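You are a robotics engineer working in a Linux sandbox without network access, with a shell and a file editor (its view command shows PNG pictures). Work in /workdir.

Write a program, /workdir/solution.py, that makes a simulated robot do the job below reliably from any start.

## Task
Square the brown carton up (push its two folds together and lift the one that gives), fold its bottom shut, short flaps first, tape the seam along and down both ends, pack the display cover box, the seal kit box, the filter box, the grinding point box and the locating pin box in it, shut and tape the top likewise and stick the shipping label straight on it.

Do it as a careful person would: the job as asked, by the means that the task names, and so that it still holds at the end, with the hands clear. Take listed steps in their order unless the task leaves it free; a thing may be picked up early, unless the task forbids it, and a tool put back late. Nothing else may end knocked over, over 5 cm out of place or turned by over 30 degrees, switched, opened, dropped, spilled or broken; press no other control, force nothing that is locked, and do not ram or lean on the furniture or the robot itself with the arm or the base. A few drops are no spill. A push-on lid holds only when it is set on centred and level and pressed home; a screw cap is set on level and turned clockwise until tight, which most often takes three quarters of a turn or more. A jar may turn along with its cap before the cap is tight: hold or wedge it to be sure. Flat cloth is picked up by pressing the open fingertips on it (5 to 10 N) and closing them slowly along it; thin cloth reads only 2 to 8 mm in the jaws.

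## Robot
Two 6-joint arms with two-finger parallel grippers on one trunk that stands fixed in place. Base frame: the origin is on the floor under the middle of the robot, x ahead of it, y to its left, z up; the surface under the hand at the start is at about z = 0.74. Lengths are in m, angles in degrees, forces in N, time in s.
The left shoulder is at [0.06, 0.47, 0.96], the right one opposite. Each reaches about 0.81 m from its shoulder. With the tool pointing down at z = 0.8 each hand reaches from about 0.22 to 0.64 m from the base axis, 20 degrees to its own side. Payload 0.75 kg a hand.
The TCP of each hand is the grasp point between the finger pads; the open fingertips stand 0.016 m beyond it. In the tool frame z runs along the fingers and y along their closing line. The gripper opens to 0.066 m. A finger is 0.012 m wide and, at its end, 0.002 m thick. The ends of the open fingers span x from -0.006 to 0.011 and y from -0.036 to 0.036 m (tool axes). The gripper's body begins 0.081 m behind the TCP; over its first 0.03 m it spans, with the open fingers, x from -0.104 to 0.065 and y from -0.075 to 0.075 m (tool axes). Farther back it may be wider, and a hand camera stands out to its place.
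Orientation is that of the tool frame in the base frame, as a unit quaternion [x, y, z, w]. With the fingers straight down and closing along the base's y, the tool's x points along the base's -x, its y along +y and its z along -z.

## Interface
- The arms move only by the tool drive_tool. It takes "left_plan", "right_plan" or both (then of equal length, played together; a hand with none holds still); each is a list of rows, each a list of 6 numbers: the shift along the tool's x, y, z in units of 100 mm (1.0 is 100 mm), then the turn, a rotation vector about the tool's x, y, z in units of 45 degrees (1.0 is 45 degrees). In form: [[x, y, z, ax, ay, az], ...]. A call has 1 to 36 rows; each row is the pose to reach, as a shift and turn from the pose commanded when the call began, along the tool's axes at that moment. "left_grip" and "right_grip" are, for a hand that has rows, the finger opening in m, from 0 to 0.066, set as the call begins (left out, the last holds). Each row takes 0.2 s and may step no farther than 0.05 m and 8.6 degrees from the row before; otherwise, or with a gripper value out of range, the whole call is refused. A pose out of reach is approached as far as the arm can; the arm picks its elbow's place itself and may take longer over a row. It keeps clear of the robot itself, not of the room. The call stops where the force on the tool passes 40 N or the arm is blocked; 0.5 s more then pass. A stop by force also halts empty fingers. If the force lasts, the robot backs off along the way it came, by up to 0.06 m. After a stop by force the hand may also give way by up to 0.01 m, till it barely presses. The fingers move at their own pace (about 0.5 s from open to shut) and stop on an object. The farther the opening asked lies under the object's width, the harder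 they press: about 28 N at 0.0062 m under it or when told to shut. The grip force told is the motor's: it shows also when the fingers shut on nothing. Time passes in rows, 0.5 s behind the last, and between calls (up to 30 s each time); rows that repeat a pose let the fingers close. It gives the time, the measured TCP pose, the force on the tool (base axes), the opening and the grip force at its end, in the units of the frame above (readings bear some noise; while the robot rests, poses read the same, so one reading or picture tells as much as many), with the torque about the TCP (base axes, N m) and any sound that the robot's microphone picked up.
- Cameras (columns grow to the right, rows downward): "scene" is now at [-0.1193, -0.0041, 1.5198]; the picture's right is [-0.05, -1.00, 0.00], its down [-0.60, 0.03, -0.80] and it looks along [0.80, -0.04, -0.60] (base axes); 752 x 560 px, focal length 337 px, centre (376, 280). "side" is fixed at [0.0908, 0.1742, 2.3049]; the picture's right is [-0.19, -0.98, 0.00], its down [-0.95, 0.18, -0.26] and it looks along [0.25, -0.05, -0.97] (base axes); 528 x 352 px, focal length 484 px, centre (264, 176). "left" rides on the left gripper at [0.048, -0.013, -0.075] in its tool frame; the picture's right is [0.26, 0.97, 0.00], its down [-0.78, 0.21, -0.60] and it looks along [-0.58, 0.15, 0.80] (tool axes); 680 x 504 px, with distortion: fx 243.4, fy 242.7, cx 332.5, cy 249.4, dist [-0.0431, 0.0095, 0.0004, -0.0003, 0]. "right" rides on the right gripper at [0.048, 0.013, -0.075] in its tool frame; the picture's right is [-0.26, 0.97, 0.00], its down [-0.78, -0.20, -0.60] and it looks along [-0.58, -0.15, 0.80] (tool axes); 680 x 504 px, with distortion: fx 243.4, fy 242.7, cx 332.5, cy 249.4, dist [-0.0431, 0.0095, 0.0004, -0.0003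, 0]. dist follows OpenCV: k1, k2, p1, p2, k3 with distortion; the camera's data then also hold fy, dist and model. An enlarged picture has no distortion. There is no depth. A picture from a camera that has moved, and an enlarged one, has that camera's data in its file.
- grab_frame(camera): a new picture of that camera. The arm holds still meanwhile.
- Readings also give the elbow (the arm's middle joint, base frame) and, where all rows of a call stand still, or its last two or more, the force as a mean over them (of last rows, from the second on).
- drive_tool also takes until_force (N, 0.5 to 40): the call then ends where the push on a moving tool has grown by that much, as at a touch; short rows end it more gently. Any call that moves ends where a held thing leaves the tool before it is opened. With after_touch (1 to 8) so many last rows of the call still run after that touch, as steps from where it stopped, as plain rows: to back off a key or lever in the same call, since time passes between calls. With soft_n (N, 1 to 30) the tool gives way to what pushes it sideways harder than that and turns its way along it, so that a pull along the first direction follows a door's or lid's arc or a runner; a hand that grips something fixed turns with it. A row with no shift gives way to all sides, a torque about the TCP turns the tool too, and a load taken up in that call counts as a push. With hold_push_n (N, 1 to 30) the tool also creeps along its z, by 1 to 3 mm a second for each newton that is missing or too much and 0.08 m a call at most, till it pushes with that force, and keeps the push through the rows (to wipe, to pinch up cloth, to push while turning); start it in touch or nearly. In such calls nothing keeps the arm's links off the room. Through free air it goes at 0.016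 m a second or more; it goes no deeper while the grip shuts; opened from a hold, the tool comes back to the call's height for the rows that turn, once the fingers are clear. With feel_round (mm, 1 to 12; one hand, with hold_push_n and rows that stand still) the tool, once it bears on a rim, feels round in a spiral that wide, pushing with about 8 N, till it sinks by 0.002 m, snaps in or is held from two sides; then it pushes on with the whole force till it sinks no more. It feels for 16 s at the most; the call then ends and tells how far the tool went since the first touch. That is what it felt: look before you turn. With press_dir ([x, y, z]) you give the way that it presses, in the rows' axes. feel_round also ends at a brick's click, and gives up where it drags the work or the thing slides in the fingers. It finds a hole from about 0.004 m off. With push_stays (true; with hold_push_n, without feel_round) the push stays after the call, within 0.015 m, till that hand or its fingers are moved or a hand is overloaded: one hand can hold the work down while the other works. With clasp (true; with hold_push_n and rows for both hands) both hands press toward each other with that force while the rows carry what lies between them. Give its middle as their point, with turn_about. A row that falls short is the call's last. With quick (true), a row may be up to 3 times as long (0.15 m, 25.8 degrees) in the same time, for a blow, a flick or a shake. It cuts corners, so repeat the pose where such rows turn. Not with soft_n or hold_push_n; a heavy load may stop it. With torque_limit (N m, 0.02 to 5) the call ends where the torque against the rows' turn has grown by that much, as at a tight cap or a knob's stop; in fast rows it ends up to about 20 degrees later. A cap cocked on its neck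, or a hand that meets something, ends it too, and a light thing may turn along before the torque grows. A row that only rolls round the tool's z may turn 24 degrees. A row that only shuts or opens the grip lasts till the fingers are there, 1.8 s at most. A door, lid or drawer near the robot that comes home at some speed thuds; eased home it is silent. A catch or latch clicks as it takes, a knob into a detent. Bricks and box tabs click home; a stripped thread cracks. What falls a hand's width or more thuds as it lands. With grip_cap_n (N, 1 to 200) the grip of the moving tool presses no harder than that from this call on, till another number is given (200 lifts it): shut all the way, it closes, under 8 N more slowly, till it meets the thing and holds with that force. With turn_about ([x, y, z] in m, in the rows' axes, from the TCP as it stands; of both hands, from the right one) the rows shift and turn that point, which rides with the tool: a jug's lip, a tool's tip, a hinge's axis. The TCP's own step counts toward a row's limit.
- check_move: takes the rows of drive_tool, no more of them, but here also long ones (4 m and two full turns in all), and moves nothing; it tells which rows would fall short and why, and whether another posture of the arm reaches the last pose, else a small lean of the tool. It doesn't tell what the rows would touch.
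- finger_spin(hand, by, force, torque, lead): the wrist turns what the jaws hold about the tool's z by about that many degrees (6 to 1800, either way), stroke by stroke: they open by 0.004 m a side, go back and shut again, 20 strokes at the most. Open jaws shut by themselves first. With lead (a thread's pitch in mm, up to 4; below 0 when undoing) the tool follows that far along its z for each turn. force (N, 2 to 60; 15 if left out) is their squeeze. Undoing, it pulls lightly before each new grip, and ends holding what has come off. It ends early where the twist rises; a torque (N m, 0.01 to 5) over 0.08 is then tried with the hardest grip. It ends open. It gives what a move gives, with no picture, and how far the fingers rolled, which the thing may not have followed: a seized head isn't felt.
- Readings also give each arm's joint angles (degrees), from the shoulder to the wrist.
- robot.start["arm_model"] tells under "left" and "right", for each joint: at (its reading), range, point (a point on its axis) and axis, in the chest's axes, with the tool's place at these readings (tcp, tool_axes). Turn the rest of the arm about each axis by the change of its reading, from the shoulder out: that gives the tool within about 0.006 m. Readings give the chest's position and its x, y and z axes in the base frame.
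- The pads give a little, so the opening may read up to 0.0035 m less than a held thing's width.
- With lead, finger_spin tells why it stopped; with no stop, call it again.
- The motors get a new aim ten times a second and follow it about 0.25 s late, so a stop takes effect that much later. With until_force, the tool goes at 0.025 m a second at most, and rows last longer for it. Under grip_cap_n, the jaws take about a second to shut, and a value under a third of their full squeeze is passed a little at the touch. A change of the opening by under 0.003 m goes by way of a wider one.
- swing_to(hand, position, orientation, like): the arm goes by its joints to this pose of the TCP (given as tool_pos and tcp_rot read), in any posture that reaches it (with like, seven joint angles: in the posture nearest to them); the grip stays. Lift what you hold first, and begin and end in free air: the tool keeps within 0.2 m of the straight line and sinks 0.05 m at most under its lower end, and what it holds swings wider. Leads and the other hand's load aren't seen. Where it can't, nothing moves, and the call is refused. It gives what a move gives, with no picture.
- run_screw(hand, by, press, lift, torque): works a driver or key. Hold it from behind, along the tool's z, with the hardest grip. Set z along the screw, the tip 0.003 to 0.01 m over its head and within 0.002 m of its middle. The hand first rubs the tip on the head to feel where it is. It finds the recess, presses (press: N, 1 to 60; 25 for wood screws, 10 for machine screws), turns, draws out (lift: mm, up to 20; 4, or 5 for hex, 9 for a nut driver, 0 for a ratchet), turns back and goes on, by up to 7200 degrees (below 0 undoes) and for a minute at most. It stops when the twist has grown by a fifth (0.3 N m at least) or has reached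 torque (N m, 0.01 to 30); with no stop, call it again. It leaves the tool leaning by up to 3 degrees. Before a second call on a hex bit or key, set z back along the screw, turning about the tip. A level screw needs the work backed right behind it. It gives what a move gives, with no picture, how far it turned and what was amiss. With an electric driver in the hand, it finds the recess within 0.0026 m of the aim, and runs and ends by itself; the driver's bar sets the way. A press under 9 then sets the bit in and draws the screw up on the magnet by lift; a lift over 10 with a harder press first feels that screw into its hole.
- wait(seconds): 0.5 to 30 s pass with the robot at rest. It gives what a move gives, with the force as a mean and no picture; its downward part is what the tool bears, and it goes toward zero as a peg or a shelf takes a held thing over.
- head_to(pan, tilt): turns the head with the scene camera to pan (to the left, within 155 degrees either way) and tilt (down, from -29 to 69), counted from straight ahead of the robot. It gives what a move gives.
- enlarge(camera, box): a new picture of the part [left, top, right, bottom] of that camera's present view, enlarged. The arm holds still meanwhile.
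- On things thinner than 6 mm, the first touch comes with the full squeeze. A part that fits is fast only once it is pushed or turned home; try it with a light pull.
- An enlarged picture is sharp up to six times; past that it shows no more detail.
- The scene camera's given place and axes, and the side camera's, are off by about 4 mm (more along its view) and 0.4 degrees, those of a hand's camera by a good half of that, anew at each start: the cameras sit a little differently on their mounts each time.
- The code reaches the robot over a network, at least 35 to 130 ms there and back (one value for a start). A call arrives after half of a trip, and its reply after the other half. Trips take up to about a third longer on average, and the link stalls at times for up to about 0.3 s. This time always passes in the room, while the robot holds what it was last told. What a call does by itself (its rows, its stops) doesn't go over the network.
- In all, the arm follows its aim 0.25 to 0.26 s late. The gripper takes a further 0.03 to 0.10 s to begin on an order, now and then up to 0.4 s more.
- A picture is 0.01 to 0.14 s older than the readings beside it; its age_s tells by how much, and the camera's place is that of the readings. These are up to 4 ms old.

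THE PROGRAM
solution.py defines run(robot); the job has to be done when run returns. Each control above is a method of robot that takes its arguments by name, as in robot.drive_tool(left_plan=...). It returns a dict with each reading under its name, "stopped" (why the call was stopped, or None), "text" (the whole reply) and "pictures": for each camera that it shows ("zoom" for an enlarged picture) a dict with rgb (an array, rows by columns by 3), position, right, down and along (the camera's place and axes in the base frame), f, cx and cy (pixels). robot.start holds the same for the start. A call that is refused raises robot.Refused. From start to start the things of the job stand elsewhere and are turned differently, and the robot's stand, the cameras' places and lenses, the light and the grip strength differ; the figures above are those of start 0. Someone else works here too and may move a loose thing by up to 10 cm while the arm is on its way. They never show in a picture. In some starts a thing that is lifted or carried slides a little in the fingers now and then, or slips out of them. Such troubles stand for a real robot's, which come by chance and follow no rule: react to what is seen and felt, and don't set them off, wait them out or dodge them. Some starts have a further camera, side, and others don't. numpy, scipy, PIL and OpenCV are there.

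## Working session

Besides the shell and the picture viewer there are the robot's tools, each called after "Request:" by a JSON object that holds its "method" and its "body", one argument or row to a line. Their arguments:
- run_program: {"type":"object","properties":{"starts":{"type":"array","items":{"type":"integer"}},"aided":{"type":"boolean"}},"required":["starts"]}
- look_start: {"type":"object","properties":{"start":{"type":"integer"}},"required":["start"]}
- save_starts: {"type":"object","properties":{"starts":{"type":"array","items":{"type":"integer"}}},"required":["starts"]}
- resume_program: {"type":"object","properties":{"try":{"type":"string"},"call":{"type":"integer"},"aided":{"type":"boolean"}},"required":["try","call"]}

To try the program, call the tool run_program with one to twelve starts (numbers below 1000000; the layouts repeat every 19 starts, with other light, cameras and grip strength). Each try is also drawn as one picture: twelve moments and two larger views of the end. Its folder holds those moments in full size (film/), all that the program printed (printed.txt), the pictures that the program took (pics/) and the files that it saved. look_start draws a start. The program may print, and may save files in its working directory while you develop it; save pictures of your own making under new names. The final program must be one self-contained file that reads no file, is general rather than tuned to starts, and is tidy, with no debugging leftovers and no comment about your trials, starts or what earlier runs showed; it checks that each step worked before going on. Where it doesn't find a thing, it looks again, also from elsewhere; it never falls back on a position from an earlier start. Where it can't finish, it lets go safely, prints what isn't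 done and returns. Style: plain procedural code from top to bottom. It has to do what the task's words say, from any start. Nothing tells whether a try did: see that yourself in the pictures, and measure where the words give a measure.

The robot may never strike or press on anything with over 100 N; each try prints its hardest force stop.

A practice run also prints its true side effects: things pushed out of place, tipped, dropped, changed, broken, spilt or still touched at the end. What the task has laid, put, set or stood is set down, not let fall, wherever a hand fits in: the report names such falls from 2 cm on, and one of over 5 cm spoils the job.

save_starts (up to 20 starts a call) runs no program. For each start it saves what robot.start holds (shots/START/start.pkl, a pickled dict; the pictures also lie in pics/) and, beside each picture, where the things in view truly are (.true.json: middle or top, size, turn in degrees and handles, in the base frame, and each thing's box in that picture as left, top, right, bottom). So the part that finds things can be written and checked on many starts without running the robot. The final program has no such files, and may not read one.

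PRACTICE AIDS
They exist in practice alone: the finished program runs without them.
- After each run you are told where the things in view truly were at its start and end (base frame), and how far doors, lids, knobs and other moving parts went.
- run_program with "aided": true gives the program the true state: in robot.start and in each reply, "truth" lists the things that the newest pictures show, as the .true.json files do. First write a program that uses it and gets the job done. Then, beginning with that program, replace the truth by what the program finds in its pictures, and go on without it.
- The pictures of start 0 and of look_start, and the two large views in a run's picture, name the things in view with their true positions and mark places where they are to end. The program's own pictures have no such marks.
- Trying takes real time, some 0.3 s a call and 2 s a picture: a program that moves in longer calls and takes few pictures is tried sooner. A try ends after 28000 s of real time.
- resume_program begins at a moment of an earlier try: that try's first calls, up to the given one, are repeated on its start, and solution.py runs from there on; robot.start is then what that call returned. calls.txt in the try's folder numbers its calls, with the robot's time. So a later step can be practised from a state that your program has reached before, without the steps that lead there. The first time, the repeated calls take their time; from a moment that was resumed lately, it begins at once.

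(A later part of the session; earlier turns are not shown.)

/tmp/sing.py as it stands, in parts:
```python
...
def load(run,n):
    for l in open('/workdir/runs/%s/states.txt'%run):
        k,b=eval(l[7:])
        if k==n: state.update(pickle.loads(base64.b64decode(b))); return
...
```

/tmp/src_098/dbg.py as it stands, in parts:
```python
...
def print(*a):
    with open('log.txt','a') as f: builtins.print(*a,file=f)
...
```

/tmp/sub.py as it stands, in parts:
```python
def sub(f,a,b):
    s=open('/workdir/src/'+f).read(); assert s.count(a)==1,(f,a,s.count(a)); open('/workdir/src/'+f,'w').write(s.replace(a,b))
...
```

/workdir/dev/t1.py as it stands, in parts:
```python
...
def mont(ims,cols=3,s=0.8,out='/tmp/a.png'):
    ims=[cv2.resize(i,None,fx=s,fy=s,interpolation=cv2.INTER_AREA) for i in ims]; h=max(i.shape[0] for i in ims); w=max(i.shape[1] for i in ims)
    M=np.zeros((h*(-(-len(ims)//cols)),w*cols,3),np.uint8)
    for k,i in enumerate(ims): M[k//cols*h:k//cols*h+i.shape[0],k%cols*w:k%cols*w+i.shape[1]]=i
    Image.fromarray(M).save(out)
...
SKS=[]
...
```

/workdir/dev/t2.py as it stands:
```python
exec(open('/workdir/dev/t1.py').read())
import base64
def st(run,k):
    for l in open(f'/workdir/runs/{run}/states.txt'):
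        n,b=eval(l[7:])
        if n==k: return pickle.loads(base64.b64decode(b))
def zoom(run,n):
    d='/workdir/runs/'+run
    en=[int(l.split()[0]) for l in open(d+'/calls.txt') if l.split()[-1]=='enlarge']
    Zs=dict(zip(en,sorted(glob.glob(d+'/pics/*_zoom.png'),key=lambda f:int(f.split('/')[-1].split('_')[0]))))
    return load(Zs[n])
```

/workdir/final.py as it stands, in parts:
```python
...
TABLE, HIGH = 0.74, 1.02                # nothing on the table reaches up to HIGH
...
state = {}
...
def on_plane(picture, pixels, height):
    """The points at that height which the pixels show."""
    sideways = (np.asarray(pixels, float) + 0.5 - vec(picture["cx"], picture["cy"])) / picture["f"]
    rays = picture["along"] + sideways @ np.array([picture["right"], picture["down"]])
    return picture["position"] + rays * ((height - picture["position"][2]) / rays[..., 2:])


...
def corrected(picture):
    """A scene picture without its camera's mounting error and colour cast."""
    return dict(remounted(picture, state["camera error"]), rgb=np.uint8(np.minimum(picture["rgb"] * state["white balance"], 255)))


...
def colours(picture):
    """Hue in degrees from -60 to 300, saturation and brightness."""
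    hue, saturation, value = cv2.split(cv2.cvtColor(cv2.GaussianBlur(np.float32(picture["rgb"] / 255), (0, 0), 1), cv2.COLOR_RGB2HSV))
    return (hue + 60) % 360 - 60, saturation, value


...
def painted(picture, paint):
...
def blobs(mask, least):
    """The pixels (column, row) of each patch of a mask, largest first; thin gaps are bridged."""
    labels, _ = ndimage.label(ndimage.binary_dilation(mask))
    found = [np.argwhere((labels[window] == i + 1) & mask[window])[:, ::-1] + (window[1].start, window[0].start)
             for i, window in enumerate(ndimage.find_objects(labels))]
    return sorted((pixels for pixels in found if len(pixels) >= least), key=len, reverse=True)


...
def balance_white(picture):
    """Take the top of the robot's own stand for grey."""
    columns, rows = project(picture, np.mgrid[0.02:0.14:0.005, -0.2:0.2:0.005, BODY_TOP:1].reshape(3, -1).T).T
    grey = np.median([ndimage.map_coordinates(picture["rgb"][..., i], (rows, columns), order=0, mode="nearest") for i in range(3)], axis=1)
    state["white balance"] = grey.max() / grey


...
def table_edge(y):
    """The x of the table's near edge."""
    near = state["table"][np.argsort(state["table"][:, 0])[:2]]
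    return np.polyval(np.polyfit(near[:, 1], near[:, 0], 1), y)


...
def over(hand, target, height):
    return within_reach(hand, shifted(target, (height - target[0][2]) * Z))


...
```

View /tmp/a.png

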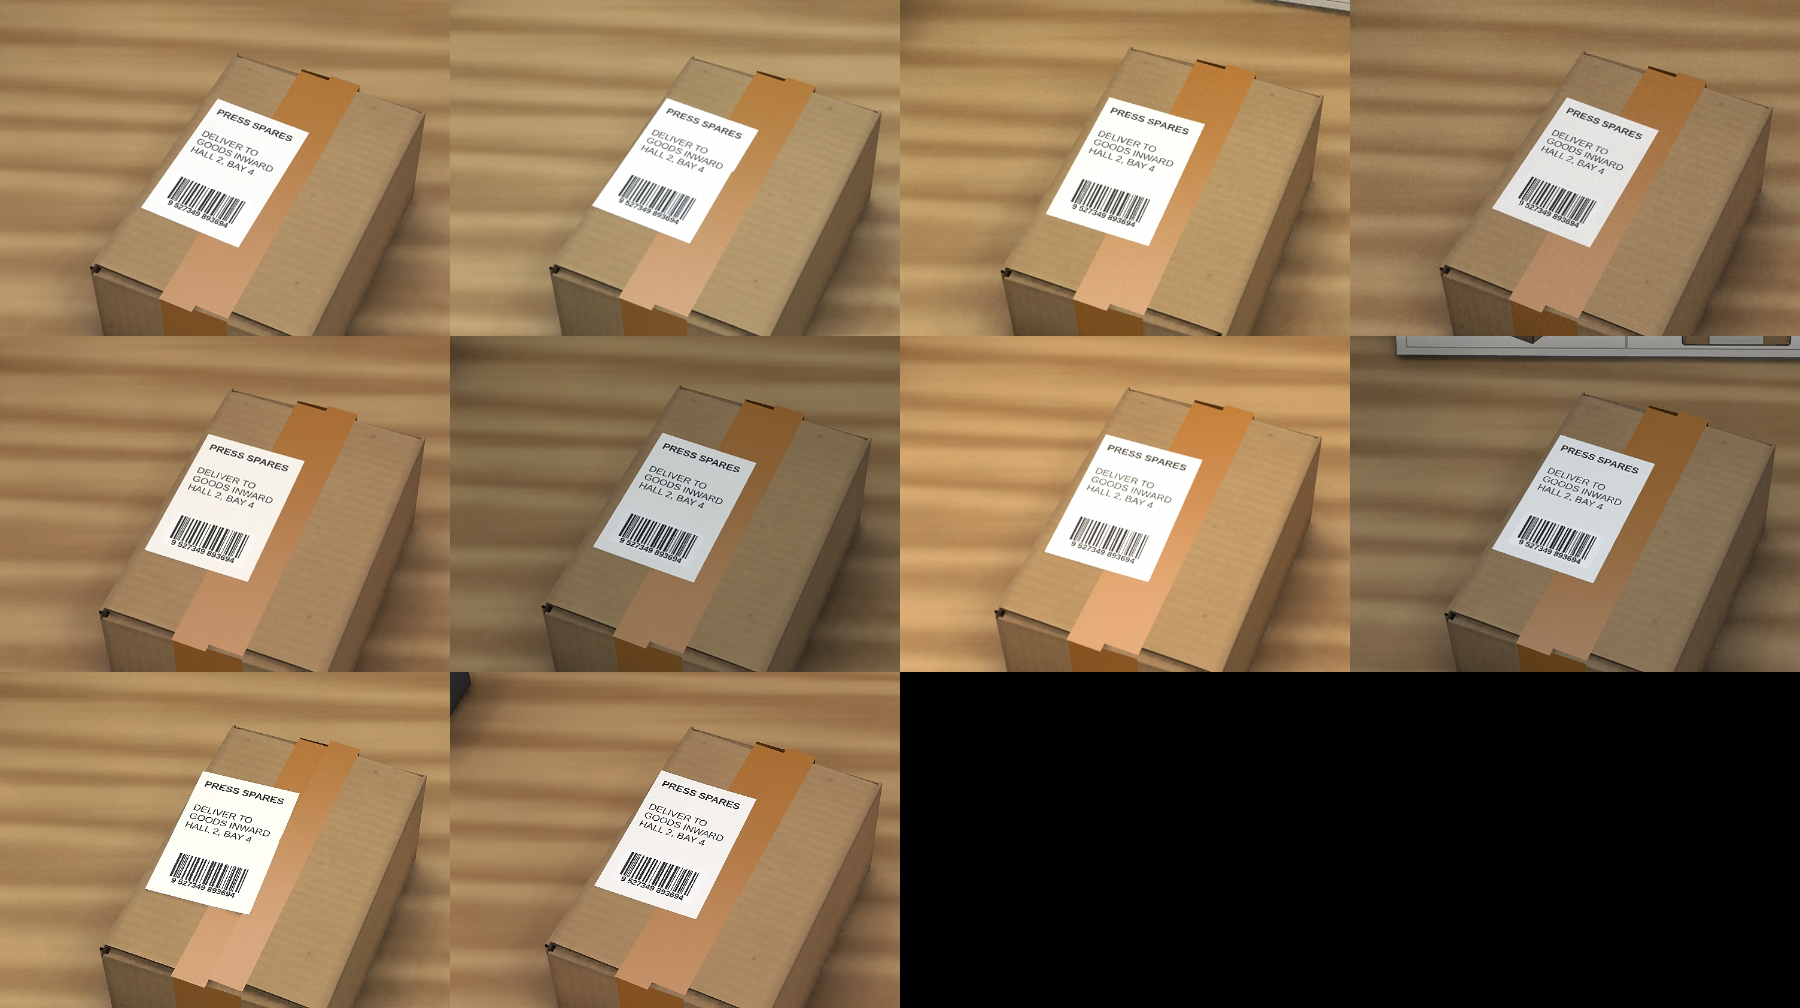

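```bash
cd /workdir; grep -n "table_edge\|on_table\|state\[\"table\"\]\|\"wood\"" src/*.py; cat > /tmp/t.py <<'E'
exec(open('dev/t2.py').read())
state["camera error"]=np.zeros(6)
O=pickle.load(open('/tmp/over.pkl','rb'))
R={}
for s,f in O:
    raw=load(f); balance_white(raw); p=corrected(raw); out=[]
    h,sa,v=colours(p)
    for lo,hi,le in ((22,42,0.25),(22,40,0.3),(22,39,0.33)):
        m=(h>lo)&(h<hi)&(sa>le)&(v>0.12)
        points = on_plane(p, blobs(ndimage.binary_opening(m, iterations=3), 1)[0], TABLE)
        state["table"] = cv2.boxPoints(cv2.minAreaRect(np.float32(points[points[:, 0] < 0.6, :2])))
        out.append((round(float(table_edge(0)),3),round(float(state['table'][:,1].min()),2),round(float(state['table'][:,1].max()),2)))
    R.setdefault(s%19,[]).append((s,out))
    if s in (61,132,122): SKS.append(np.uint8(p['rgb']*(0.4+0.6*painted(p,'wood')[...,None])))
for k in sorted(R):
    print(k,[[o[i][0] for s,o in R[k]] for i in range(3)],[o[2][1:] for s,o in R[k]][:3])
mont(SKS,3,0.8)
E
python3 /tmp/t.py
```

```text
src/c_see.py:78:    low, high, least = {"red": (-20, 14, 0.4), "wood": (22, 42, 0.25), "yellow": (39, 68, np.where(hue > 53, 0.4, 0.6)),
src/c_see.py:289:    points = on_plane(picture, blobs(ndimage.binary_opening(painted(picture, "wood"), iterations=3), 1)[0], TABLE)
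src/c_see.py:290:    state["table"] = cv2.boxPoints(cv2.minAreaRect(np.float32(points[points[:, 0] < 0.6, :2])))
src/c_see.py:293:def table_edge(y):
src/c_see.py:295:    near = state["table"][np.argsort(state["table"][:, 0])[:2]]
src/c_see.py:299:def on_table(point):
src/c_see.py:300:    return table_edge(point[1]) - 0.03 < point[0] < 0.9 and state["table"][:, 1].min() < point[1] < state["table"][:, 1].max()
src/c_see.py:330:        if 0.5 < np.linalg.norm(np.ptp(points, axis=0)) / np.linalg.norm(size) < 2 and on_table(points.mean(axis=0)):
src/c_things.py:62:    for hub in (middle for middle, sides in reds if 0.055 < sides[0] and sides[1] < 0.095 and on_table(middle)):
src/d_turn.py:40:    return vec(np.clip(table_edge(y) + 0.105, 0.38, 0.44), y, 0)
0 [[0.297, 0.308, 0.308], [0.308, 0.315, 0.31], [0.308, 0.317, 0.31]] [(-0.65, 0.77), (-0.67, 0.75), (-0.65, 0.76)]
1 [[0.314, 0.307, 0.301], [0.317, 0.313, 0.306], [0.318, 0.316, 0.309]] [(-0.61, 0.8), (-0.6, 0.82), (-0.6, 0.81)]
2 [[0.27, 0.252, 0.25], [0.272, 0.258, 0.252], [0.272, 0.261, 0.252]] [(-0.65, 0.75), (-0.65, 0.77), (-0.66, 0.74)]
3 [[0.297, 0.314, 0.305, 0.314, 0.297], [0.307, 0.319, 0.305, 0.318, 0.3], [0.307, 0.319, 0.308, 0.318, 0.3]] [(-0.64, 0.76), (-0.64, 0.76), (-0.66, 0.75)]
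4 [[0.281, 0.232, 0.283, 0.28], [0.284, 0.287, 0.286, 0.282], [0.286, 0.293, 0.289, 0.285]] [(-0.71, 0.7), (-0.71, 0.69), (-0.71, 0.7)]
5 [[0.252, 0.261, 0.253, 0.257], [0.254, 0.263, 0.253, 0.26], [0.257, 0.266, 0.255, 0.263]] [(-0.72, 0.7), (-0.7, 0.71), (-0.71, 0.7)]
6 [[0.267, 0.252, 0.259, 0.264, 0.26, 0.261], [0.27, 0.255, 0.261, 0.267, 0.263, 0.266], [0.273, 0.255, 0.264, 0.267, 0.263, 0.269]] [(-0.67, 0.75), (-0.65, 0.75), (-0.65, 0.74)]
7 [[0.217, 0.226, 0.218], [0.219, 0.227, 0.218], [0.219, 0.228, 0.218]] [(-0.65, 0.76), (-0.65, 0.76), (-0.66, 0.76)]
8 [[0.205, 0.201, 0.188, 0.19, 0.207], [0.216, 0.206, 0.202, 0.195, 0.217], [0.219, 0.213, 0.208, 0.199, 0.22]] [(-0.71, 0.69), (-0.69, 0.72), (-0.71, 0.7)]
9 [[0.181, 0.189, 0.189, 0.191, 0.191], [0.181, 0.189, 0.214, 0.191, 0.191], [0.181, 0.189, 0.217, 0.193, 0.194]] [(-0.65, 0.75), (-0.65, 0.75), (-0.65, 0.75)]
10 [[0.216, 0.213, 0.227, 0.221, 0.218], [0.216, 0.215, 0.229, 0.223, 0.218], [0.219, 0.215, 0.229, 0.223, 0.219]] [(-0.7, 0.71), (-0.71, 0.71), (-0.69, 0.73)]
11 [[0.188, 0.193, 0.184, 0.194], [0.19, 0.195, 0.184, 0.194], [0.19, 0.195, 0.184, 0.197]] [(-0.65, 0.76), (-0.66, 0.76), (-0.65, 0.76)]
12 [[0.258, 0.235, 0.259, 0.255], [0.26, 0.267, 0.265, 0.258], [0.26, 0.27, 0.267, 0.258]] [(-0.67, 0.75), (-0.66, 0.76), (-0.67, 0.75)]
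13 [[0.263, 0.266, 0.274, 0.267], [0.266, 0.27, 0.274, 0.27], [0.266, 0.27, 0.274, 0.273]] [(-0.66, 0.76), (-0.66, 0.75), (-0.66, 0.75)]
14 [[0.254, 0.249, 0.265, 0.267, 0.236], [0.26, 0.256, 0.265, 0.27, 0.268], [0.262, 0.256, 0.268, 0.273, 0.271]] [(-0.65, 0.76), (-0.66, 0.75), (-0.66, 0.76)]
15 [[0.267, 0.256, 0.258, 0.272], [0.27, 0.261, 0.263, 0.276], [0.27, 0.263, 0.263, 0.276]] [(-0.66, 0.76), (-0.64, 0.75), (-0.65, 0.76)]
16 [[0.215, 0.219, 0.217, 0.222], [0.215, 0.219, 0.217, 0.222], [0.215, 0.222, 0.22, 0.224]] [(-0.66, 0.77), (-0.67, 0.74), (-0.65, 0.76)]
17 [[0.301, 0.299, 0.299, 0.3, 0.296], [0.303, 0.302, 0.302, 0.303, 0.303], [0.306, 0.305, 0.305, 0.305, 0.306]] [(-0.7, 0.7), (-0.72, 0.7), (-0.7, 0.7)]
18 [[0.309, 0.283, 0.318, 0.312, 0.299], [0.312, 0.305, 0.318, 0.312, 0.308], [0.315, 0.308, 0.321, 0.316, 0.311]] [(-0.66, 0.76), (-0.65, 0.76), (-0.65, 0.76)]
```

```bash
cd /workdir; python3 - <<'E'
exec(open('/tmp/sub.py').read())
sub('c_see.py','"wood": (22, 42, 0.25)','"wood": (22, 40, 0.3)')
E
python3 tidy.py; cp final.py solution.py; cp final.py /tmp/final_099.py; rm -rf /tmp/src_099; cp -r src /tmp/src_099; python3 -c "import solution"
```

```text
unused globals set()
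1945 lines
```

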